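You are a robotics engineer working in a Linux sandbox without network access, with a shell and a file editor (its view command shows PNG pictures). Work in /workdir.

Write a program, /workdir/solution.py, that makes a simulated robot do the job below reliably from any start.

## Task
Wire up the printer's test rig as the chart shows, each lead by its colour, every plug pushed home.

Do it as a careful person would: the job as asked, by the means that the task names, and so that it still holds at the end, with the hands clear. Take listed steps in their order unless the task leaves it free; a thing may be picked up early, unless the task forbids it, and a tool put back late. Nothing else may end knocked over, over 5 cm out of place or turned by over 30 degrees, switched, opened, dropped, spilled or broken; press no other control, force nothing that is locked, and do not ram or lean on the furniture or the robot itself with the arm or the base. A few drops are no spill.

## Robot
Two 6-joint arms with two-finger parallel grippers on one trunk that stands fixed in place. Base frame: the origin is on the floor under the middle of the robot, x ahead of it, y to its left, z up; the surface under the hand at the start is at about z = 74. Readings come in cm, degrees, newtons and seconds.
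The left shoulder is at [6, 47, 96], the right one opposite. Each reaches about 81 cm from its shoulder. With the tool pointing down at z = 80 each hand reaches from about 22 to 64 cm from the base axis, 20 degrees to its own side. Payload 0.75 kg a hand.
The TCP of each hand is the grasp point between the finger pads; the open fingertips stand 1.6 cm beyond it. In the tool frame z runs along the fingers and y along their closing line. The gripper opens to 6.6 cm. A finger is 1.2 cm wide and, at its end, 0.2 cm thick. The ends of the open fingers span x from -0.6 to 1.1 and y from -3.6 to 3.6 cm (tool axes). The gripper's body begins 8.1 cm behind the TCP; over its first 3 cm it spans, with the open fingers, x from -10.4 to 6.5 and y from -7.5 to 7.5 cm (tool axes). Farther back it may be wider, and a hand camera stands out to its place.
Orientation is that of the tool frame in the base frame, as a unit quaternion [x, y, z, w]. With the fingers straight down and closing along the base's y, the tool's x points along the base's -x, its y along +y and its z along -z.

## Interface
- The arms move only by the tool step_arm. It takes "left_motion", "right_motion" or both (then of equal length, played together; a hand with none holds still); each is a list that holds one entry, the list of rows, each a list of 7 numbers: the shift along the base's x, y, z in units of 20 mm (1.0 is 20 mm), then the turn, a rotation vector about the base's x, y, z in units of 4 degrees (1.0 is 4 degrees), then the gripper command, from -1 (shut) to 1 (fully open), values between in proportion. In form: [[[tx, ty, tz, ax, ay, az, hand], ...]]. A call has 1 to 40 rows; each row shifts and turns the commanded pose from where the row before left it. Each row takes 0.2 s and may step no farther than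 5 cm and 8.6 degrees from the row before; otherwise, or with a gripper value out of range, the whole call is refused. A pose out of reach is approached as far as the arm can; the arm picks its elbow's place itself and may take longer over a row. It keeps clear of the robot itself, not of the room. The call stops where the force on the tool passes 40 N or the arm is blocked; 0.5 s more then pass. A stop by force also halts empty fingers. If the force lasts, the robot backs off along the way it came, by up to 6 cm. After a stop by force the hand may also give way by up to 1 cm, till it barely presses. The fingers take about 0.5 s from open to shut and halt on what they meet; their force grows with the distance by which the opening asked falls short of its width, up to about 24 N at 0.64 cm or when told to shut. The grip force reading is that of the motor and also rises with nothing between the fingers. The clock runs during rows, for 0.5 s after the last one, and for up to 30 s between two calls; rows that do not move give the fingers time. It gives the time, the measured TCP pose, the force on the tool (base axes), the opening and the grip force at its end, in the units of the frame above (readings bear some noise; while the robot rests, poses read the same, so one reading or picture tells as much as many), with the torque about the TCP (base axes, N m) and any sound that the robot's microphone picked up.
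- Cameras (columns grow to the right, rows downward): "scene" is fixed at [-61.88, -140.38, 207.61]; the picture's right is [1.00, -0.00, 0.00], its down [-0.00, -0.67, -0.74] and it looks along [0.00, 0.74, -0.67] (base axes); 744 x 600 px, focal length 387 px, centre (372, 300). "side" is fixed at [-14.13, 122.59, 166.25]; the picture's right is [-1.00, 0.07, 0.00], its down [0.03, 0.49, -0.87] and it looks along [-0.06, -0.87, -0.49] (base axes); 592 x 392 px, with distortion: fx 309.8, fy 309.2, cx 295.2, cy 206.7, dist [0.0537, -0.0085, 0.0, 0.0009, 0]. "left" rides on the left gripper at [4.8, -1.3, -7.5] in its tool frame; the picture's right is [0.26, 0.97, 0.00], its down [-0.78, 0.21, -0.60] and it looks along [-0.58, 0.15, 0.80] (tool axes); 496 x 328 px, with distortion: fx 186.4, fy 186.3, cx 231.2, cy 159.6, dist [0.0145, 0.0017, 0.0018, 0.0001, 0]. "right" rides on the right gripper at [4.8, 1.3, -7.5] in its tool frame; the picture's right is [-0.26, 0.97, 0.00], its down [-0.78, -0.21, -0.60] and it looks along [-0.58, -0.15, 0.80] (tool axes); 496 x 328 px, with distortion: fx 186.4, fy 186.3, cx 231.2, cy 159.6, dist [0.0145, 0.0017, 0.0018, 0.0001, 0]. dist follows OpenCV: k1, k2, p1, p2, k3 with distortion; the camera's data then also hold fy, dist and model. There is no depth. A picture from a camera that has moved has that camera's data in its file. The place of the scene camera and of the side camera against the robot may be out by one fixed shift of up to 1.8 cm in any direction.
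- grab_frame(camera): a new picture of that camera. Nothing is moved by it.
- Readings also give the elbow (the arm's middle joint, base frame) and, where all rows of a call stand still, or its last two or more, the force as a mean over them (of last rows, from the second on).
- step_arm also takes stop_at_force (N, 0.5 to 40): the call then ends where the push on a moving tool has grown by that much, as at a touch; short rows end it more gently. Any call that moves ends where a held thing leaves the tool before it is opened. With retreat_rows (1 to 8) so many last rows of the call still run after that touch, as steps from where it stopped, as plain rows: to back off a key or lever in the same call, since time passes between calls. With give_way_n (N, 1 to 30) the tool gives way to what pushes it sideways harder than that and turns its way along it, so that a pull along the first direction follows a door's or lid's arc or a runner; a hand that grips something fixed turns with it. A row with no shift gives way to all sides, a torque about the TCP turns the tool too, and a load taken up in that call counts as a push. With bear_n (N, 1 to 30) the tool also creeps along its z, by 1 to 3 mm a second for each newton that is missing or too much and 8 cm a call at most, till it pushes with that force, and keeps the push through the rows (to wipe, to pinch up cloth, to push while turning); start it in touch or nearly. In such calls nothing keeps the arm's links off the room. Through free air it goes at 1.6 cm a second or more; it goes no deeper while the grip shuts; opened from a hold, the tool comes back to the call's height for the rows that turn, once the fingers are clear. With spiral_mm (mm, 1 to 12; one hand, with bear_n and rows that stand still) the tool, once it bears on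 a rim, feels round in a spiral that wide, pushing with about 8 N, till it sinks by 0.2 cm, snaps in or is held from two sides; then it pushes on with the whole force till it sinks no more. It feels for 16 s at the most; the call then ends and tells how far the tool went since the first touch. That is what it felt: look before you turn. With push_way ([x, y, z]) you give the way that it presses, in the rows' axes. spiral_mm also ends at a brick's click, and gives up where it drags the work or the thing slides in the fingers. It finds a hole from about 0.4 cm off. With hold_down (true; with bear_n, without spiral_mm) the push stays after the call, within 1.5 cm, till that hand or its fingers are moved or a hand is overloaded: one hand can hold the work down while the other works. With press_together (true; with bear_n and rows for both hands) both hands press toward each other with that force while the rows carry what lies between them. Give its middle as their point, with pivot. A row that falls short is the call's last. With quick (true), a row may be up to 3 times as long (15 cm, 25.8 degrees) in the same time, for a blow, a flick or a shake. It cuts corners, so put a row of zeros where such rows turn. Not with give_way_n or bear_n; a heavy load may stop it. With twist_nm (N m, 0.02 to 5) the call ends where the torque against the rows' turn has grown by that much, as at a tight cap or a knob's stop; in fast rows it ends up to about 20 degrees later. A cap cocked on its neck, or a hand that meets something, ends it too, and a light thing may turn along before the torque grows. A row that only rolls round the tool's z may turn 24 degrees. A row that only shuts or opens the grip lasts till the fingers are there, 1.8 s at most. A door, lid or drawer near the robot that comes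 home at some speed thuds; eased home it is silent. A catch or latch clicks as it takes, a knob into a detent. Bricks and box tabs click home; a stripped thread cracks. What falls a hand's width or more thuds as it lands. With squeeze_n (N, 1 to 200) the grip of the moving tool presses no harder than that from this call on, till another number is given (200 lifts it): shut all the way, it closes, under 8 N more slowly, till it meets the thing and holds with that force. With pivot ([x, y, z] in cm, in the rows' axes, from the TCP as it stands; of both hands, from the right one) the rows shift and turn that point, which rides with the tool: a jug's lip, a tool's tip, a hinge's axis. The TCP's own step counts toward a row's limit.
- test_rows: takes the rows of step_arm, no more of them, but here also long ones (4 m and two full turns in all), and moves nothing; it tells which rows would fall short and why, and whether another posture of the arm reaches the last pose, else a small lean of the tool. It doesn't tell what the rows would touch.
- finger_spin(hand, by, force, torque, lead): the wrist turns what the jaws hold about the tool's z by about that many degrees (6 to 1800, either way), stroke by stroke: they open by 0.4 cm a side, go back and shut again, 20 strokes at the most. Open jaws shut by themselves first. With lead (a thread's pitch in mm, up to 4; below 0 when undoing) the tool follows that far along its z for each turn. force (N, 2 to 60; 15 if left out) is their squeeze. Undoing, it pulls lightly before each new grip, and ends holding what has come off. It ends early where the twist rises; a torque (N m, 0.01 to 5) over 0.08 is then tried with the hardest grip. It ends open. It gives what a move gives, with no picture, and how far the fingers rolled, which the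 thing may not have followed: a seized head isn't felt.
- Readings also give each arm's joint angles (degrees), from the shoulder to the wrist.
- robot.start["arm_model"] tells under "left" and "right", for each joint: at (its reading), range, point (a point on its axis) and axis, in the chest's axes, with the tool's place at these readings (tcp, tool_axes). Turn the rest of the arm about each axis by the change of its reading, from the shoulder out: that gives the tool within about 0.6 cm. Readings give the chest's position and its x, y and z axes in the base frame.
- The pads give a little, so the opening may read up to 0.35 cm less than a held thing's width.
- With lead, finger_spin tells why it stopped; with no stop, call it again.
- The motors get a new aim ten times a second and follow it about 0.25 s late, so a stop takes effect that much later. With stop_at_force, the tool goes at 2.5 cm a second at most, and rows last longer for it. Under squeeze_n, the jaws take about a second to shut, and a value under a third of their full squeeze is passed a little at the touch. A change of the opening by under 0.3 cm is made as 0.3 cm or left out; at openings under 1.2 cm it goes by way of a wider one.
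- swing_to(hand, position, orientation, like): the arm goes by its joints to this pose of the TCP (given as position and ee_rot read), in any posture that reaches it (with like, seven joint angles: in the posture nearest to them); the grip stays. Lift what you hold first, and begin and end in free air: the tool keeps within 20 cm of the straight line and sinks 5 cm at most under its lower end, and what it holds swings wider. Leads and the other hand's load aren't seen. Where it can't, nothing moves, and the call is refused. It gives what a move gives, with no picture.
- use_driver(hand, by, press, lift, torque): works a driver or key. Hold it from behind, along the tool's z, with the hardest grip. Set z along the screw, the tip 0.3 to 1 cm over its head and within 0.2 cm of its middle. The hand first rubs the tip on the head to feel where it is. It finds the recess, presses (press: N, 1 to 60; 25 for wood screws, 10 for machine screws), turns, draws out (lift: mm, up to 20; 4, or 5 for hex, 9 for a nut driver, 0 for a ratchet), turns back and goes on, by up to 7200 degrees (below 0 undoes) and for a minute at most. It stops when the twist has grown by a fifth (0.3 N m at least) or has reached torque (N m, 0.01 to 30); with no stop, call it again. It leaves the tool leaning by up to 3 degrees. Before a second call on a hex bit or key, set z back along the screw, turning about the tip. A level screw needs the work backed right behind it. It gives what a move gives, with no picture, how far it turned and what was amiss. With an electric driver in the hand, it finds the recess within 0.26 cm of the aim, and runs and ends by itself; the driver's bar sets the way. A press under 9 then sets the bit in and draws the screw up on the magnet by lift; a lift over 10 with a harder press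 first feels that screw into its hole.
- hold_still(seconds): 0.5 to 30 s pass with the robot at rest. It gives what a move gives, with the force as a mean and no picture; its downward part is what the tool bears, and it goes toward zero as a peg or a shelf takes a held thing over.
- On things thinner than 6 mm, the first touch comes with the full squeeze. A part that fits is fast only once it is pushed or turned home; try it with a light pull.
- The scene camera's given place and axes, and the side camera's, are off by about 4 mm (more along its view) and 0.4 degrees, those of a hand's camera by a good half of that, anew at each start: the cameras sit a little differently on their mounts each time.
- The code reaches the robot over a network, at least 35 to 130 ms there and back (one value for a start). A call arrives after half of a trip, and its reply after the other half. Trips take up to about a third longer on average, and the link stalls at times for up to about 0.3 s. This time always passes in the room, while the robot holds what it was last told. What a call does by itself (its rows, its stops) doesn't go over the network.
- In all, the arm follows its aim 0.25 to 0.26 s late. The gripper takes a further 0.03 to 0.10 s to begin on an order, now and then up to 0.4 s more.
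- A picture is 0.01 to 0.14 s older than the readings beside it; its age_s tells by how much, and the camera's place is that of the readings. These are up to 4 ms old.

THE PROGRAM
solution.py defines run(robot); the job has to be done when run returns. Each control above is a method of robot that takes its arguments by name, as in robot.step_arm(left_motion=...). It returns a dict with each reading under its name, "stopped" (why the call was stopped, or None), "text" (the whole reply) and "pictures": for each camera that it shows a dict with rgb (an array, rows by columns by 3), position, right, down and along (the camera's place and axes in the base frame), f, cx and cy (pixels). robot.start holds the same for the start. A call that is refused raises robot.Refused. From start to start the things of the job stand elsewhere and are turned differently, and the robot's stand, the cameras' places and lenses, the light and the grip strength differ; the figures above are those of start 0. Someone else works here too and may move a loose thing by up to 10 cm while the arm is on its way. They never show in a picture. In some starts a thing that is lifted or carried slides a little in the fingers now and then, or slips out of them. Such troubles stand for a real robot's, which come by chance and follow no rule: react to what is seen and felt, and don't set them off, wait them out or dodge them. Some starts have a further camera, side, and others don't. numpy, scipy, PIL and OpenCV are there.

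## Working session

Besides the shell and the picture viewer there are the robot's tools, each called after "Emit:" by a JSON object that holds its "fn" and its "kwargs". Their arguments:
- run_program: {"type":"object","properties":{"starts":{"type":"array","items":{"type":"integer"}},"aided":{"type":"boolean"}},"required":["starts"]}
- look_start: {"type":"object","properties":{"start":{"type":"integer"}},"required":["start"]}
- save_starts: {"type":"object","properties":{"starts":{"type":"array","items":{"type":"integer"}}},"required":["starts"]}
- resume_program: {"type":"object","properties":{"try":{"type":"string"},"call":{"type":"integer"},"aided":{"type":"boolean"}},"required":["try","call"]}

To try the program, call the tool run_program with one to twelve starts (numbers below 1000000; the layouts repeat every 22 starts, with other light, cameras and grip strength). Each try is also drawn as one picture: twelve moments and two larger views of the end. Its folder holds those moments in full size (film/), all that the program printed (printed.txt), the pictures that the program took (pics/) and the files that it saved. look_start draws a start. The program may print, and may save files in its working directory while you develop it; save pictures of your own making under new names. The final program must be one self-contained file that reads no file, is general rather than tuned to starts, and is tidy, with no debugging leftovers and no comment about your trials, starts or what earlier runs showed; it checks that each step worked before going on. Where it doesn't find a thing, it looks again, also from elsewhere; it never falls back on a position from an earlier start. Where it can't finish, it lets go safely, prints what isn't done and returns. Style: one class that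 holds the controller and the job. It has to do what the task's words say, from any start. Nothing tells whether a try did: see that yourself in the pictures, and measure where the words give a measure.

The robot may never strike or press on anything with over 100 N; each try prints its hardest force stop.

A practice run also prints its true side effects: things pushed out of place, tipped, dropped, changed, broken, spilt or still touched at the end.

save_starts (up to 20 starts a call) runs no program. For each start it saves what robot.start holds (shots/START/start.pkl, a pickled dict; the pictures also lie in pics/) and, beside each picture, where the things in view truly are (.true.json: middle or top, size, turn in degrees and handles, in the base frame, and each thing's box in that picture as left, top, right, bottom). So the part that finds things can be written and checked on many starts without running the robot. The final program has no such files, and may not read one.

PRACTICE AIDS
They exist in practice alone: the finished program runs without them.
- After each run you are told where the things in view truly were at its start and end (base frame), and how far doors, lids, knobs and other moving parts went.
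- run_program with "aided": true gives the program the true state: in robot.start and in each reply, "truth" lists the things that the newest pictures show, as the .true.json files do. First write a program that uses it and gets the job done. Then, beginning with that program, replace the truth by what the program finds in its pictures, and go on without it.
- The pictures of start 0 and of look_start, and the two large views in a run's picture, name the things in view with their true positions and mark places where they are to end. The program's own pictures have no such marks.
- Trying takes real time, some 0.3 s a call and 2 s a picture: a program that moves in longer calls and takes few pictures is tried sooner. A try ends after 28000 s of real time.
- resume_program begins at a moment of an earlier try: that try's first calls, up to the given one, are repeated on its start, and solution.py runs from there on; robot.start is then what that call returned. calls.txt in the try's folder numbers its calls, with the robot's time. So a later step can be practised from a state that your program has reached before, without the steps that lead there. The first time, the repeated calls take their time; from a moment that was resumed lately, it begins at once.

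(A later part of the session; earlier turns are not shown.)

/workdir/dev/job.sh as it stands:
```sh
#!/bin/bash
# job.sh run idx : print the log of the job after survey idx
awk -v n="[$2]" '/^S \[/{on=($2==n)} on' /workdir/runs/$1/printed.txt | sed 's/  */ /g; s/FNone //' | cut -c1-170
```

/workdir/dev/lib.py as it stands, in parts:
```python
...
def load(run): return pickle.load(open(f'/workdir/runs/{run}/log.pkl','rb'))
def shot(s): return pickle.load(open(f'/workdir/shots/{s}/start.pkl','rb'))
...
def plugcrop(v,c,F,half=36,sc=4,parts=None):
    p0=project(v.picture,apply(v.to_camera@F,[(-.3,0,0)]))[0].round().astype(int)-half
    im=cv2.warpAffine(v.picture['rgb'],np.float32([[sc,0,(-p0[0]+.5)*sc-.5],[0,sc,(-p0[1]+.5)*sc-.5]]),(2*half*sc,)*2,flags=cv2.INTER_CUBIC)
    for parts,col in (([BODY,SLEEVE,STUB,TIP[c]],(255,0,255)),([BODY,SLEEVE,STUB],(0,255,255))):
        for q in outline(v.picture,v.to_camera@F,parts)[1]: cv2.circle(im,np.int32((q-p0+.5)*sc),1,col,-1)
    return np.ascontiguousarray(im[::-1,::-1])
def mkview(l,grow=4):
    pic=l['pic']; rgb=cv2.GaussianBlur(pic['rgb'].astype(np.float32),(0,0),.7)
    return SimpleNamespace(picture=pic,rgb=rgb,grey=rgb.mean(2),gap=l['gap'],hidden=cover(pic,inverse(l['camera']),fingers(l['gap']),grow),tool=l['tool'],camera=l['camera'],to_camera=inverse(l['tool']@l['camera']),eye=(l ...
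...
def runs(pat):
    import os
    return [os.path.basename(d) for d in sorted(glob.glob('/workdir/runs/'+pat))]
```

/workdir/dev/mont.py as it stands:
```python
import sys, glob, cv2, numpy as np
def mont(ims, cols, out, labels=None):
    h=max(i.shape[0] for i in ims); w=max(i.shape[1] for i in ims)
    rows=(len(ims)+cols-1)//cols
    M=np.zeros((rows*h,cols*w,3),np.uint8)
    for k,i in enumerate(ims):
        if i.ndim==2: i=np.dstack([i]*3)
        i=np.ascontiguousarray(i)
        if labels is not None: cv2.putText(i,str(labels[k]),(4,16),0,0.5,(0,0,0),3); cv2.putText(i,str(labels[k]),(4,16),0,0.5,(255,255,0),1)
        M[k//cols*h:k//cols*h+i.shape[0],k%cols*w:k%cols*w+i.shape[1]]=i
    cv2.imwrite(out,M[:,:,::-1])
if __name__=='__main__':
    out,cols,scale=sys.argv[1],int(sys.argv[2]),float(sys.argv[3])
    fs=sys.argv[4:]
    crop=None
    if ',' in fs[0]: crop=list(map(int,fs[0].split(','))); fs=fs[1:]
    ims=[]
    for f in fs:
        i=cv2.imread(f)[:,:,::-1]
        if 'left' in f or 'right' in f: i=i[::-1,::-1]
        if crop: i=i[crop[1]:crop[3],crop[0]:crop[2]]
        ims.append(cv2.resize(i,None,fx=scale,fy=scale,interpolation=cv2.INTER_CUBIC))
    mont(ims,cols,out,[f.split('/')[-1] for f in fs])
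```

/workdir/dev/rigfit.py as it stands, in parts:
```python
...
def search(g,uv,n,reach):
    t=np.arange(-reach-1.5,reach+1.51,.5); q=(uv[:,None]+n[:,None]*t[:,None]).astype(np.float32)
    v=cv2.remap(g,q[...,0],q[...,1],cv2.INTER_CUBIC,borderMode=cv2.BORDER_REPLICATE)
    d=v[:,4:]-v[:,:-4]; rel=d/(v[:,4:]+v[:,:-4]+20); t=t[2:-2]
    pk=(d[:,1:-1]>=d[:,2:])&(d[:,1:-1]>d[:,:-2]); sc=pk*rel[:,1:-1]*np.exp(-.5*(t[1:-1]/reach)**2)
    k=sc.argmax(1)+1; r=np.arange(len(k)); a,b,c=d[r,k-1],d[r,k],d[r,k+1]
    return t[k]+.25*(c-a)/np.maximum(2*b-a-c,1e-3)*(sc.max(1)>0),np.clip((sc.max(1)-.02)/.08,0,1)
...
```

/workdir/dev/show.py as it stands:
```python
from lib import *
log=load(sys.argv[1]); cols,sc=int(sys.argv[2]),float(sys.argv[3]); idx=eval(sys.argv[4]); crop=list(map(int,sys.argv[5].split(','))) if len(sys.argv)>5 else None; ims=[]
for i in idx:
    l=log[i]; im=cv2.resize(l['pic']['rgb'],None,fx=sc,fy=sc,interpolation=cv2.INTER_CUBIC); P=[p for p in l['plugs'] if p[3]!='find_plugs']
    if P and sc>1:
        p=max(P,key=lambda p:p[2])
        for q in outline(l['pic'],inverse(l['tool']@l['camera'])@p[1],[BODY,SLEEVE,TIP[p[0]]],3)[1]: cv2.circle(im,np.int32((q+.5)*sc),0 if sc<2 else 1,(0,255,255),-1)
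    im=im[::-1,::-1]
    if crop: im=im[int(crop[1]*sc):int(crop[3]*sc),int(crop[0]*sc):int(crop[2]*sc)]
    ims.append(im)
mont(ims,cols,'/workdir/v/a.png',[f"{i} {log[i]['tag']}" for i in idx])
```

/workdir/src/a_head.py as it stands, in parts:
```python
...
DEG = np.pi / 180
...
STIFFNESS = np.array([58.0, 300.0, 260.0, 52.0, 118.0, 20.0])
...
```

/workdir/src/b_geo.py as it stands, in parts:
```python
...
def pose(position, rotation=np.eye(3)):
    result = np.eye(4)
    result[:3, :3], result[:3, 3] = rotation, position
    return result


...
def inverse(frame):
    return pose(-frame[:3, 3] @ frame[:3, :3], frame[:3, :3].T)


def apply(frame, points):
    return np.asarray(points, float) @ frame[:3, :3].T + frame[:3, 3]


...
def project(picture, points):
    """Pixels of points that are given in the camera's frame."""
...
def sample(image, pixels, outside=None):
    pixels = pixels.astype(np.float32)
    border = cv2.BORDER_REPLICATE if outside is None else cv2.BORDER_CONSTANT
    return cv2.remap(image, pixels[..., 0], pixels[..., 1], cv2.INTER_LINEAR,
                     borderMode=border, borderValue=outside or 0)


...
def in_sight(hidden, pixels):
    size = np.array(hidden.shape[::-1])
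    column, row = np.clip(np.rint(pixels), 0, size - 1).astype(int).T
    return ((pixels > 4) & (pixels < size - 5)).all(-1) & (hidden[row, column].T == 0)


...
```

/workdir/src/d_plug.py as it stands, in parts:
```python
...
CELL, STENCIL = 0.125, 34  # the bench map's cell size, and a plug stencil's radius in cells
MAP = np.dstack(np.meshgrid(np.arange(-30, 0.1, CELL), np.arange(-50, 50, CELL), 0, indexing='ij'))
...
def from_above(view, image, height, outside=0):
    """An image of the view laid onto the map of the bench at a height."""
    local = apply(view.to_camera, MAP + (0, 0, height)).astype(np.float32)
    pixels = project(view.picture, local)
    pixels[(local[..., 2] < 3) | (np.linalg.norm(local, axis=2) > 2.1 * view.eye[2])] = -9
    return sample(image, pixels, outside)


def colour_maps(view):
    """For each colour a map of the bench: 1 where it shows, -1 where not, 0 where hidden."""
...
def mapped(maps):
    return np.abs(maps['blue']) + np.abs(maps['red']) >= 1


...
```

View /workdir/v/a.png

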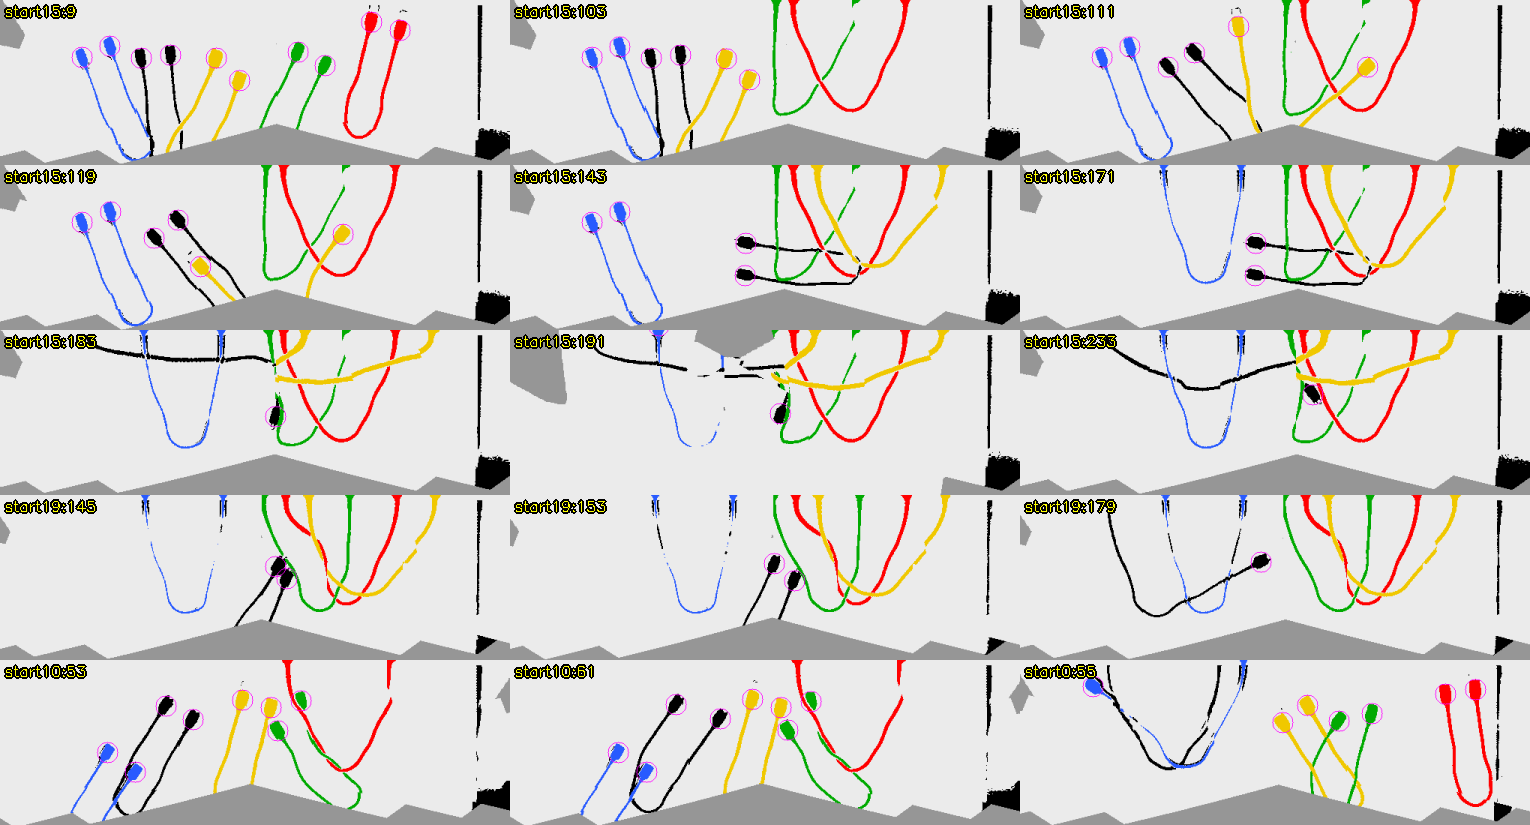

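```bash
cd /workdir/dev && cat t_off.py; cat > t_cm.py <<'E'
from lib import *
COL=dict(blue=(40,90,255),green=(0,170,0),red=(255,0,0),yellow=(240,200,0),black=(0,0,0)); ims=[];lab=[]
for a in sys.argv[1:]:
    r,i=a.split(':'); l=load(r)[int(i)]; v=mkview(l); M=colour_maps(v); p=max(l['plugs'],key=lambda p:p[2]*(p[3]!='find_plugs'))
    im=np.full(MAP.shape,150,np.uint8); im[mapped(M)]=235
    for c in ('black','blue','green','red','yellow'): im[M[c]>0]=COL[c]
    c=np.int32((p[4][:3,3]-MAP[0,0])[:2]/CELL); im=np.pad(im,((40,40),(40,40),(0,0)))[c[0]:c[0]+80,c[1]:c[1]+80][::-1,::-1]
    ims+=[plugcrop(v,p[0],p[1],60,2),cv2.resize(im,(240,240),interpolation=cv2.INTER_NEAREST)]; lab+=[a[9:],f'{p[2]:.2f}']
mont(ims,6,'/workdir/v/a.png',lab)
E
python3 t_cm.py 015_start10:54 015_start10:62 015_start19:154 015_start19:180 015_start19:222 015_start18:118 015_start18:126 015_start14:114 015_start0:56 015_start0:72 015_start15:234 015_start14:66
```

```text
# offline replay of surveys + planning
from lib import *
exec(compile(open('/workdir/src/f_cls.py').read()+open('/workdir/src/g_job.py').read(),'cls','exec'))
_s=lambda F:f"({F[0,3]:.0f},{F[1,3]:.0f},{heading(F)/DEG:.0f})"
def offline(r,idx,L=None,n=6):
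    L=L or load(r); st=pickle.load(open(f'/workdir/runs/{r}/start.pkl','rb')); st['pictures']=shot(0)['pictures']
    w=Wiring(SimpleNamespace(start=st)); it=iter(L[idx-n+1:idx+1]); w.error=L[idx]['error']; w.seated=set(L[idx].get('seated',()))
    w.move=lambda *a,**k:None; w.look=lambda h:mkview(next(it)); was=set(w.seated); w.survey(n>6); w.gone=was-w.seated; return w
if __name__=='__main__':
  for r in runs(sys.argv[1]):
    L=load(r); S=[i for i,l in enumerate(L) if l['tag']=='survey'][5::6]
    for i in S[::int(sys.argv[2])]:
        t=time.time(); w=offline(r,i,L); t1=time.time()
        if not w.plugs: print(r,i,'none',len(w.seated),w.gone); continue
        p,av=w.choose_plug(); ways=w.ways_in(p.socket); g=w.choose_grip(p,ways); w.arms[g.hand].held=inverse(g.tool)@p.pose; t2=time.time()
        sp=_s(w.choose_spot(p,g,ways,av)) if av is not None or not g.direct else ''
        print(r[4:],i,'lost',10-len(w.seated)-len(w.plugs),w.gone or '','min %.2f'%min(q.score for q in w.plugs),p.colour,_s(p.pose),p.socket,'aside'*(av is not None),g.hand[0],round(g.pitch/DEG),g.length,g.skew,'h%.2f'%w.hindrance(p.colour,p.pose),sp,'%.0f/%.0f/%.0f s'%(t1-t,t2-t1,time.time()-t2))
```

View /workdir/v/a.png

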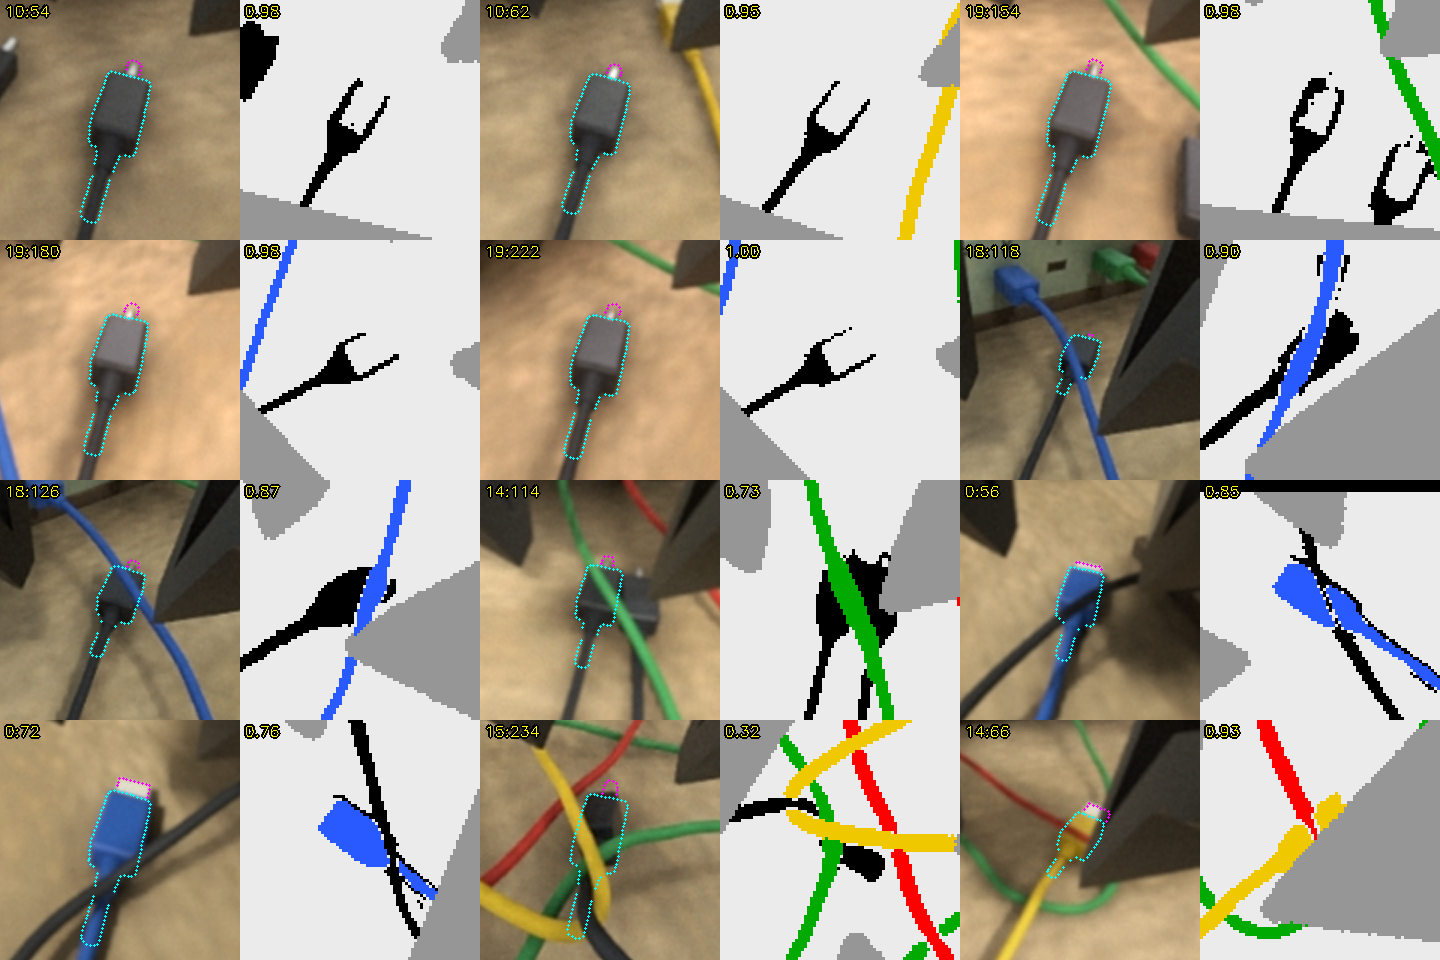

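```bash
cd /workdir/dev && cat > t_x.py <<'E'
from lib import *
ims=[];lab=[]
for s,h,P in ((15,'left',(24,19)),(14,'left',(28,16)),(19,'left',(26,9)),(0,'right',(31,-6)),(6,'left',(25,16)),(9,'left',(24,5))):
    p=shot(s)['pictures'][h]; C=pose(p['position'],np.transpose([p[k] for k in('right','down','along')])); q=project(p,apply(inverse(C),(*P,74))).astype(int)
    im=np.pad(p['rgb'],((80,80),(80,80),(0,0)))[q[1]+25:q[1]+135,q[0]+15:q[0]+145]
    ims.append(cv2.resize(im,None,fx=3.6,fy=3.6,interpolation=cv2.INTER_CUBIC)[::-1,::-1]); lab.append(str(s))
mont(ims,3,'/workdir/v/a.png',lab)
E
python3 t_x.py
```

```text
Traceback (most recent call last):
  File "/workdir/dev/t_x.py", line 6, in <module>
    ims.append(cv2.resize(im,None,fx=3.6,fy=3.6,interpolation=cv2.INTER_CUBIC)[::-1,::-1]); lab.append(str(s))
               ~~~~~~~~~~^^^^^^^^^^^^^^^^^^^^^^^^^^^^^^^^^^^^^^^^^^^^^^^^^^^^^
cv2.error: OpenCV(4.12.0) /io/opencv/modules/imgproc/src/resize.cpp:4208: error: (-215:Assertion failed) !ssize.empty() in function 'resize'
```

View /workdir/v/a.png

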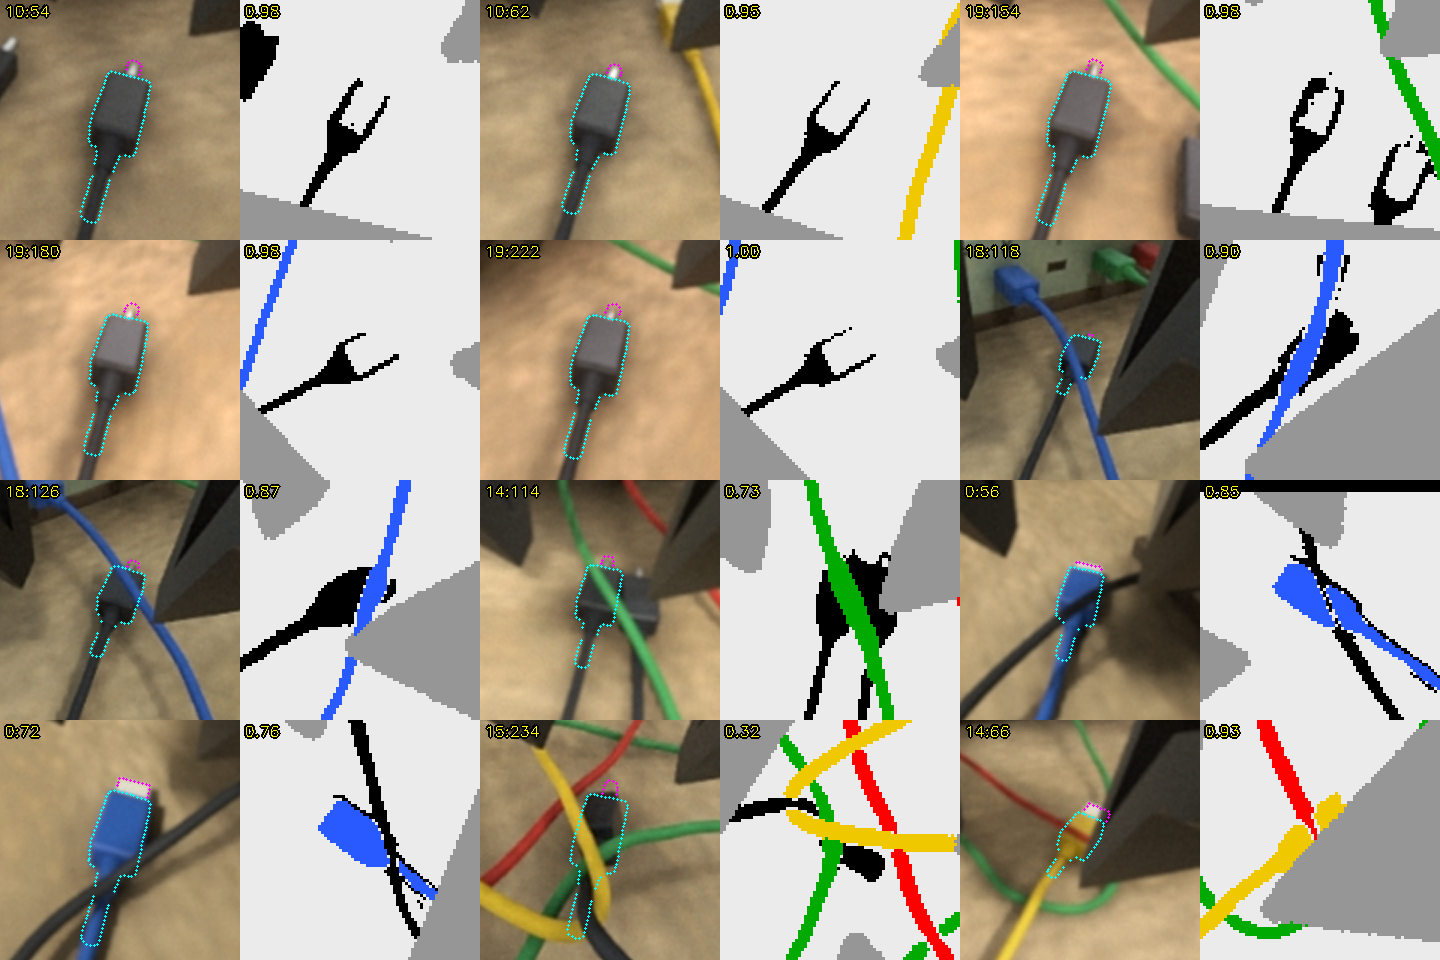

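```bash
cd /workdir/dev && cat > t_x.py <<'E'
from lib import *
ims=[];lab=[]
G=np.dstack(np.meshgrid(np.arange(54,10,-.2),np.arange(45,-45,-.24),74.2,indexing='ij'))
for s in range(22):
    try: P=shot(s)['pictures']
    except: continue
    p=P.get('side') or P['scene']; C=pose(p['position'],np.transpose([p[k] for k in('right','down','along')]))
    ims.append(cv2.remap(p['rgb'],project(p,apply(inverse(C),G)).astype(np.float32),None,cv2.INTER_CUBIC)); lab.append(str(s))
mont([ims[i] for i in (0,14,15,19)],4,'/workdir/v/a.png',['0','14','15','19'])
E
python3 t_x.py; cp /workdir/v/a.png /workdir/v/b.png; python3 show.py 015_start15 3 1 "[4,6,8]"
```

```text
(no output)
```

View /workdir/v/b.png

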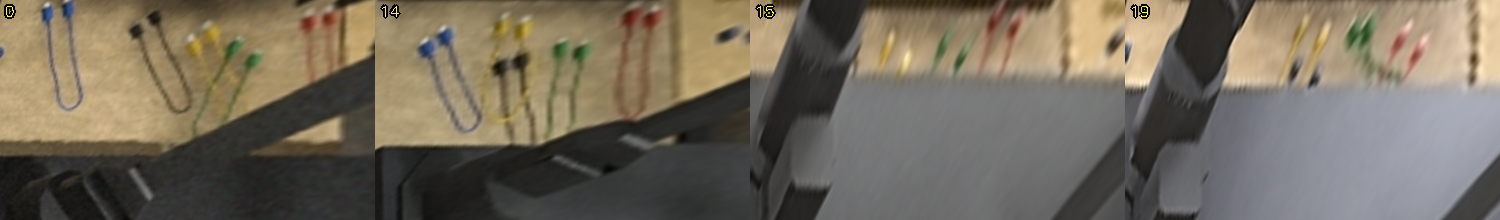

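View /workdir/v/a.png

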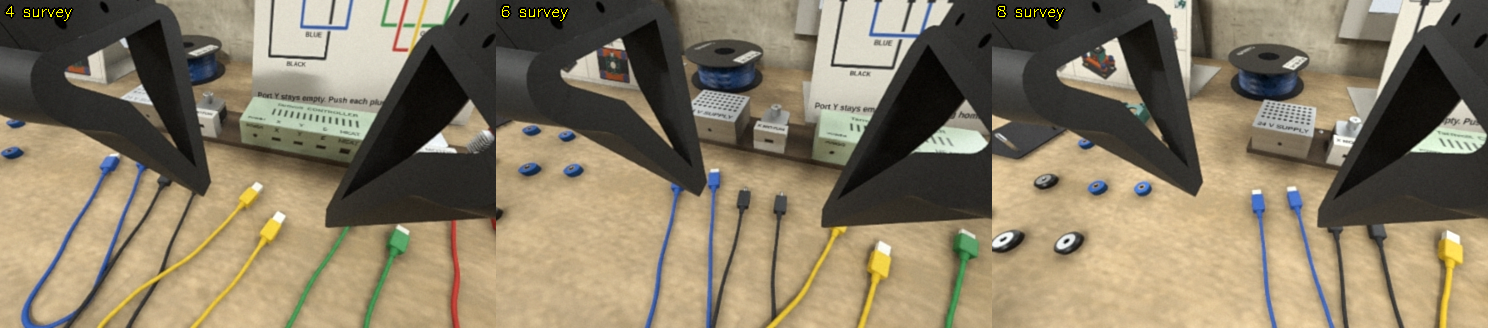

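```bash
cd /workdir/dev && cat > t_blk.py <<'E'
from lib import *
A=[];B=[]
for r in runs('015_*'):
    M=pickle.load(open(f'/workdir/runs/{r}/moves.pkl','rb'))
    for i,m in enumerate(M):
        f=m['force']
        if f is None or f<12: continue
        d=m['c']-m['q']; blocked=abs(d[0])<.01*DEG
        if blocked:
            d=M[i-1]['c']-M[i-1]['q']
            if abs(d[0])<.01*DEG: continue
            d=d+m['J'].T@np.r_[4/100,0,0,0,0,0]/STIFFNESS
        t=m['J']@d; (B if blocked else A).append([abs(d[0])/DEG,np.linalg.norm(t[:3]),np.linalg.norm(t[3:])/DEG,np.linalg.norm(d)/DEG])
print(np.sort(A,0)[-6:]); print(np.sort(B,0)[:6])
E
python3 t_blk.py
cat > t_blackm.py <<'E'
from lib import *
# features on the top faces of loose black plugs
for r in runs('015_*'):
    out={}
    for l in load(r):
        if l['tag'] not in('hover','survey'): continue
        P=[p for p in l['plugs'] if p[0]=='black' and p[2]>.9 and p[1][2,3]<1 and abs(p[1][1,3])<30]
        if not P or (l['tag']=='survey' and np.random.rand()>.3): continue
        v=mkview(l); seen=(v.hidden==0).astype(np.float32); red,green,blue=np.log(v.rgb+8).transpose(2,0,1); F=np.dstack([red-green,green-blue,green])
        b=from_above(v,np.dstack([F,seen]),0)[::4,::4]; F-=np.median(b[b[...,3]>.9,:3],0)
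        px=project(v.picture,apply(v.to_camera@P[0][1],[[(0,0,.6)]]))
        if in_sight(v.hidden,px[0])[0]: out.setdefault(l['tag'],[]).append(sample(F,px)[0,0])
    s=r
    for k,V in out.items():
        w,le,li=np.array(V).T; s+=f" {k} {len(V)} dark {np.percentile(le-li,[0,10,50])} neutral {np.percentile(.27-abs(w+.14)-abs(le+.22),[0,10,50])}"
    print(s)
E
python3 t_blackm.py
```

```text
[[7.22 9.27 8.54 8.39]
 [7.25 9.4  8.58 8.4 ]
 [7.28 9.4  8.63 8.41]
 [7.29 9.4  8.7  8.49]
 [7.39 9.43 8.98 8.54]
 [7.43 9.45 9.05 8.77]]
[[7.1  9.08 7.1  8.17]
 [7.17 9.12 7.67 8.25]
 [7.48 9.22 7.78 8.27]
 [7.55 9.26 7.83 8.3 ]
 [7.62 9.27 7.85 8.42]
 [7.64 9.28 7.94 8.43]]
015_start0 survey 2 dark [0.77 0.77 0.77] neutral [0.24 0.24 0.24] hover 1 dark [0.73 0.73 0.73] neutral [0.23 0.23 0.23]
015_start1 survey 20 dark [0.56 0.6  0.73] neutral [0.19 0.2  0.2 ] hover 2 dark [0.62 0.62 0.63] neutral [0.2  0.2  0.21]
015_start10 survey 12 dark [0.3  0.5  0.66] neutral [0.21 0.21 0.22] hover 5 dark [0.07 0.07 0.18] neutral [0.23 0.23 0.23]
015_start11 survey 3 dark [0.65 0.66 0.69] neutral [0.21 0.21 0.21]
015_start14 survey 5 dark [0.57 0.58 0.61] neutral [0.2 0.2 0.2] hover 2 dark [0.51 0.51 0.52] neutral [0.19 0.19 0.19]
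015_start15 survey 25 dark [0.24 0.26 0.59] neutral [0.19 0.2  0.21] hover 6 dark [0.46 0.47 0.49] neutral [0.2  0.21 0.22]
015_start18 survey 6 dark [0.16 0.32 0.52] neutral [0.12 0.14 0.16] hover 2 dark [0.33 0.34 0.39] neutral [0.15 0.15 0.16]
015_start19 survey 13 dark [0.36 0.38 0.57] neutral [-0.43  0.16  0.21] hover 9 dark [-0.    0.    0.03] neutral [0.16 0.16 0.19]
015_start4 survey 12 dark [0.62 0.63 0.7 ] neutral [0.2  0.2  0.21] hover 2 dark [0.49 0.5  0.54] neutral [0.18 0.18 0.19]
015_start6 survey 10 dark [0.54 0.56 0.59] neutral [0.16 0.17 0.18] hover 2 dark [0.43 0.44 0.5 ] neutral [0.2 0.2 0.2]
015_start8 survey 17 dark [0.57 0.58 0.65] neutral [0.18 0.19 0.2 ] hover 2 dark [0.33 0.33 0.35] neutral [0.19 0.19 0.2 ]
015_start9 survey 2 dark [0.57 0.57 0.57] neutral [0.19 0.19 0.19] hover 2 dark [0.67 0.68 0.7 ] neutral [0.16 0.16 0.18]
```

```bash
cd /workdir && dev/job.sh 015_start15 49 | cut -c1-130 | head -22; cd dev; python3 show.py 015_start15 3 1 "[37,40,42,47,50,51]"
```

```text
S [49] call 163 t 195 blu(-9,29,22)84 blu(-8,24,21)84 bla(-10,19,9)88 bla(-9,14,5)86 yel(-10,7,-21)92 yel(-13,3,-22)91 red(-14,-6,
J red(-14,-6,66)>HEAT
 [50] hover r rig 0.91 118 [-0.02 -0.08 0.01 -0.12 -0.09 0.06]
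 fit red 0.96 45 tw [-0.14 0.02 -0.01 -2.75 4.97 -1.18] at [-14.45 -6.11 0.59] ypr [65.4 4.5 3. ]
 fit red 0.98 45 tw [ 0. 0.01 -0.01 -2.75 1.86 -0.26] at [-14.44 -6.1 0.59] ypr [65.3 5.7 3.1]
P r25 len2 h0.06
 pick_up err [-0.31 0.18 0.16] [ 0.2 -0. 0.4] f [0.5, 0.5, 3.4] g 2.96 
 [51] pick_up r rig 0.88 111 [-0.05 -0.03 -0.01 0.03 0.05 -0.02]
 fit red 0.98 49 tw [-0. 0.01 0.01 -1.84 -0.67 -0.34] at [-14.45 -6.1 0.59] ypr [64.9 5.9 1.7]
 settle err [0.15 0.2 0.21] [ 0.2 -0.3 0.1] f [-5.4, -6.2, 2.8] g 1.96 
 settle err [-0.08 -0.04 -0.11] [ 0. -0. 0.2] f [0.9, 2.5, 2.1] g 1.96 
 settle err [0.15 0.11 0.04] [-0.2 -0.1 0. ] f [-4.9, -6.5, 3.7] g 1.96 
 gap 0.0 0.06
 gap 2.4 2.36
 let_go F0.0 err [0.03 0.03 0. ] [-0.3 0.4 -0.2] f [-0.1, 0.7, -4.6] g 2.36 
 let_go F0.0 err [ 0.05 -0.17 -0.14] [-0.4 0.2 -0.2] f [5.4, 6.4, -3.4] g 6.6 
Setback: the fingers missed the red plug.
```

View /workdir/v/a.png

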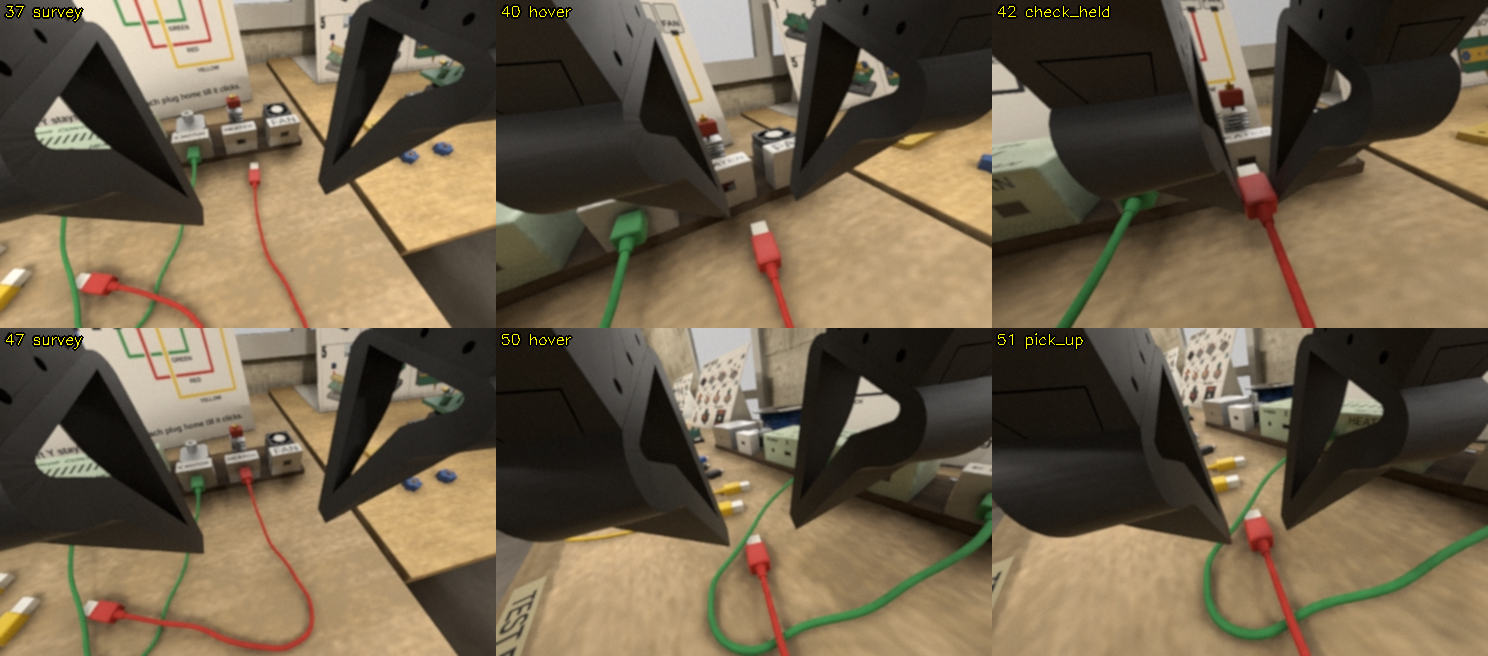

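```bash
cd /workdir && dev/job.sh 015_start15 57 | cut -c1-130 | sed -n 6,24p; cd dev; python3 show.py 015_start15 3 1 "[55,59,63,66,67,71]"
```

```text
P r30 h0.06
 pick_up err [0.08 0.3 0.17] [ 0. 0.1 -0. ] f [-5.1, -7.0, 3.2] g 3.0 
 [59] pick_up r rig 0.90 115 [ 0. -0.01 -0. 0.03 0.06 -0.05]
 fit red 1.00 64 tw [-0.01 -0.01 0.02 -0.57 -0.39 -0.45] at [-14.24 -6.03 0.6 ] ypr [63.3 6.1 1. ]
 settle err [-0.01 -0.07 -0.09] [0.1 0. 0. ] f [1.1, 0.2, 2.4] g 2.4 
 settle err [-0.1 0.1 0.17] [-0.1 -0.1 0. ] f [-4.7, -8.0, 2.2] g 2.4 
 settle err [-0.12 0.22 0.04] [ 0.6 -0.1 0.2] f [0.2, 2.7, 2.4] g 2.4 
 gap 0.0 1.49
L lay(-17,-0,46)
 carry err [-0. -0.05 -0.04] [-0.4 0.1 0. ] f [-0.3, 0.3, -5.3] g 1.49 
 carry err [ 1.02 -0.72 -0.06] [-0.3 0. -0.8] f [-3.0, -10.7, 3.8] g 1.49 
 lay_down err [ 0.88 -0.07 0.52] [ 0.3 -0.8 -0.5] f [-0.9, -10.3, 3.5] g 1.48 
 gap 2.4 2.33
 let_go F0.0 err [ 0.22 -0.13 -0.42] [-0.4 0.1 -0.3] f [8.9, 8.3, -5.1] g 2.33 
 let_go F0.0 err [ 2.69 -2.06 -1.49] [-1.7 0.1 -3. ] f [15.6, 5.5, -10.1] g 6.44 
```

View /workdir/v/a.png

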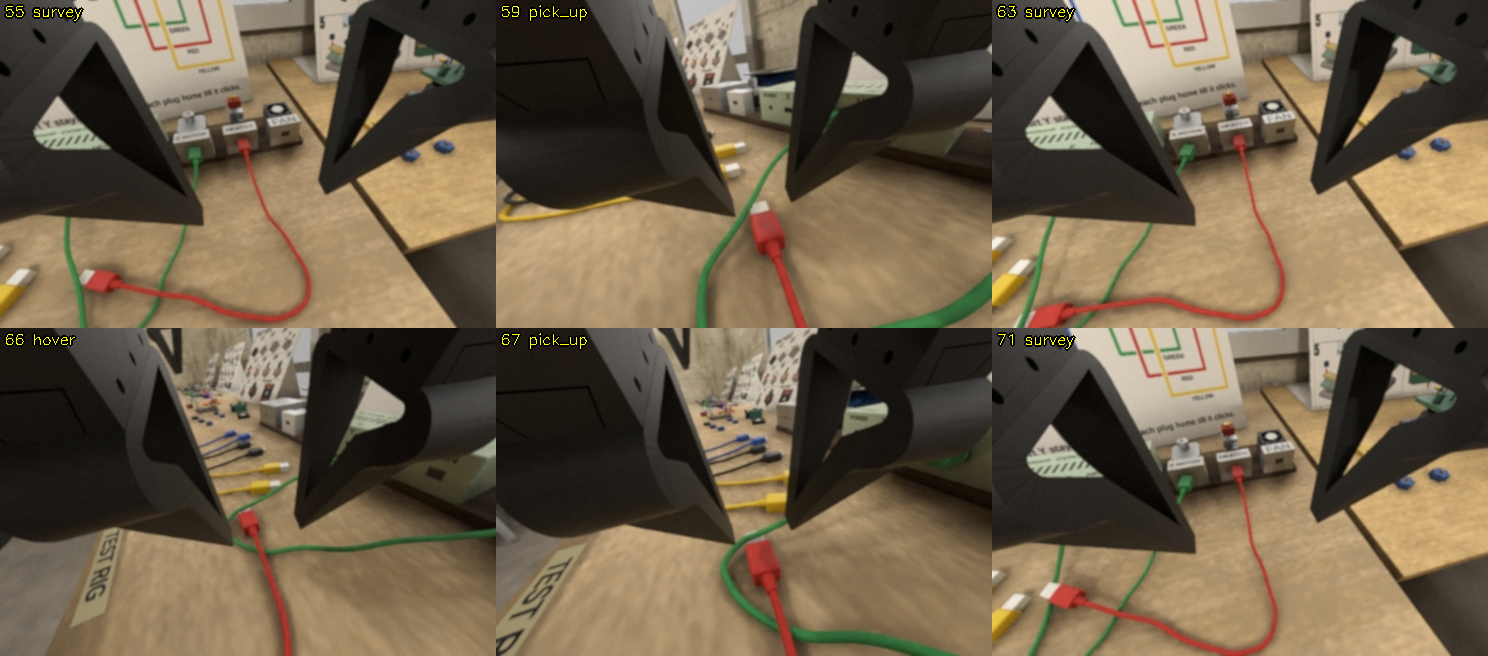

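```bash
cd /workdir/dev && cat > t_carry.py <<'E'
import re,glob,sys,numpy as np
R=[]
for d in sorted(glob.glob('/workdir/runs/'+sys.argv[1])):
    prev=''
    for l in open(d+'/printed.txt'):
        if l.startswith('S ['): idx=l.split()[1]
        m=re.search(r'(carry|let_go|lay_down) F\S+ err \[(.*?)\]',l)
        if m: e=np.fromstring(m[2],sep=' '); R.append((np.linalg.norm(e),m[1],d[-7:],idx,e,'!!' in prev and prev[12:50]))
        prev=l
for k in ('carry','let_go'):
    E=[r for r in R if r[1]==k]; print(k,len(E),np.percentile([r[0] for r in E],[50,90,97,99]).round(2))
    for r in sorted(E,key=lambda r:-r[0])[:16]: print('  %.2f'%r[0],*r[2:])
E
python3 t_carry.py '015_*'
```

```text
carry 603 [0.27 0.55 0.76 1.42]
  4.15 start15 [183] [ 3.32 -1.72  1.81] eft hand out of reach, approached as f
  2.91 start11 [125] [ 2.49 -1.45  0.42] False
  2.75 _start8 [79] [ 1.91  0.22 -1.96] topped in row 3 (right hand): the forc
  2.40 _start0 [175] [ 2.13 -0.99  0.51] False
  1.69 start18 [125] [1.42 0.86 0.32] False
  1.56 _start9 [55] [-0.27  0.67 -1.38] False
  1.43 _start0 [263] [-0.43 -0.58 -1.23] False
  1.25 start15 [57] [ 1.02 -0.72 -0.06] False
  1.24 _start9 [19] [ 0.04 -0.55 -1.11] False
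  1.21 _start0 [9] [0.03 0.13 1.2 ] topped in row 5 (right hand): the held
  1.16 start10 [119] [-0.83 -0.12 -0.8 ] False
  1.06 start15 [453] [ 0.02 -0.68  0.81] False
  0.94 _start9 [55] [-0.22 -0.68  0.61] False
  0.86 start15 [207] [-0.42 -0.75 -0.05] False
  0.85 start15 [409] [0.28 0.04 0.8 ] False
  0.84 _start0 [55] [-0.31  0.22 -0.75] False
let_go 498 [0.33 0.7  1.06 2.03]
  3.70 start15 [57] [ 2.69 -2.06 -1.49] False
  3.06 start11 [125] [-2.38  1.   -1.64] False
  2.33 start18 [125] [-2.05 -0.98 -0.52] False
  2.31 _start0 [175] [-2.07  0.36 -0.95] False
  2.09 start18 [125] [-1.83 -0.88 -0.5 ] False
  2.03 start15 [183] [ 0.29 -0.19 -2.  ] eft hand out of reach, approached as f
  1.87 start11 [125] [-0.9  -0.1  -1.64] False
  1.69 _start0 [175] [-1.44  0.04 -0.89] False
  1.55 _start8 [79] [ 1.27 -0.57 -0.69] False
  1.15 _start9 [55] [-0.31  0.48 -1.  ] False
  1.14 _start8 [79] [ 0.68 -0.29 -0.87] False
  1.13 _start0 [123] [-0.39 -0.43 -0.97] False
  1.11 start15 [453] [-0.34  0.62 -0.85] False
  1.10 start19 [97] [-0.05 -0.57 -0.94] False
  1.10 _start0 [255] [-0.28 -0.47 -0.95] False
  1.06 _start0 [123] [-0.46 -0.28 -0.91] False
```

```bash
cd /workdir/dev && cat > t_prof.py <<'E'
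from lib import *
import lib
out=[]
for r in ('015_start1','015_start6','015_start9','015_start14','015_start19'):
    L=load(r); S=[i for i,l in enumerate(L) if l['tag']=='survey'][-6:]; V=[mkview(L[i]) for i in S]; Z=np.arange(0,5,.3); sc={c:[] for c in ('red','green','blue','yellow')}
    fa=lib.from_above
    for z in Z:
        lib.from_above=lambda v,im,h,o=0: fa(v,im,z if h else 0,o); M=[colour_maps(v) for v in V]; lib.from_above=fa
        for c in sc:
            n=np.sum([m[c]>0 for m in M],0); sc[c].append((n*(n-1)).sum(1)[:240].reshape(15,16).sum(1))
    for c in sc: a=np.array(sc[c]); out.append(np.where(a.max(0)>30,Z[a.argmax(0)],np.nan))
print(np.arange(-29,0,2.)[3:]); print(np.nanpercentile(np.array(out)[:,3:],[10,50,90],axis=0))
E
python3 t_prof.py 2>&1 | tail -5
```

```text
  return fnb._ureduce(a,
[-23. -21. -19. -17. -15. -13. -11.  -9.  -7.  -5.  -3.  -1.]
[[ nan  nan 0.3  0.57 0.9  1.2  0.81 2.1  2.4  3.   3.36 3.  ]
 [ nan  nan 0.3  0.6  1.05 1.5  1.8  2.4  2.7  3.   3.9  3.3 ]
 [ nan  nan 1.8  0.93 1.2  1.8  2.1  2.7  2.82 3.3  4.14 3.6 ]]
```

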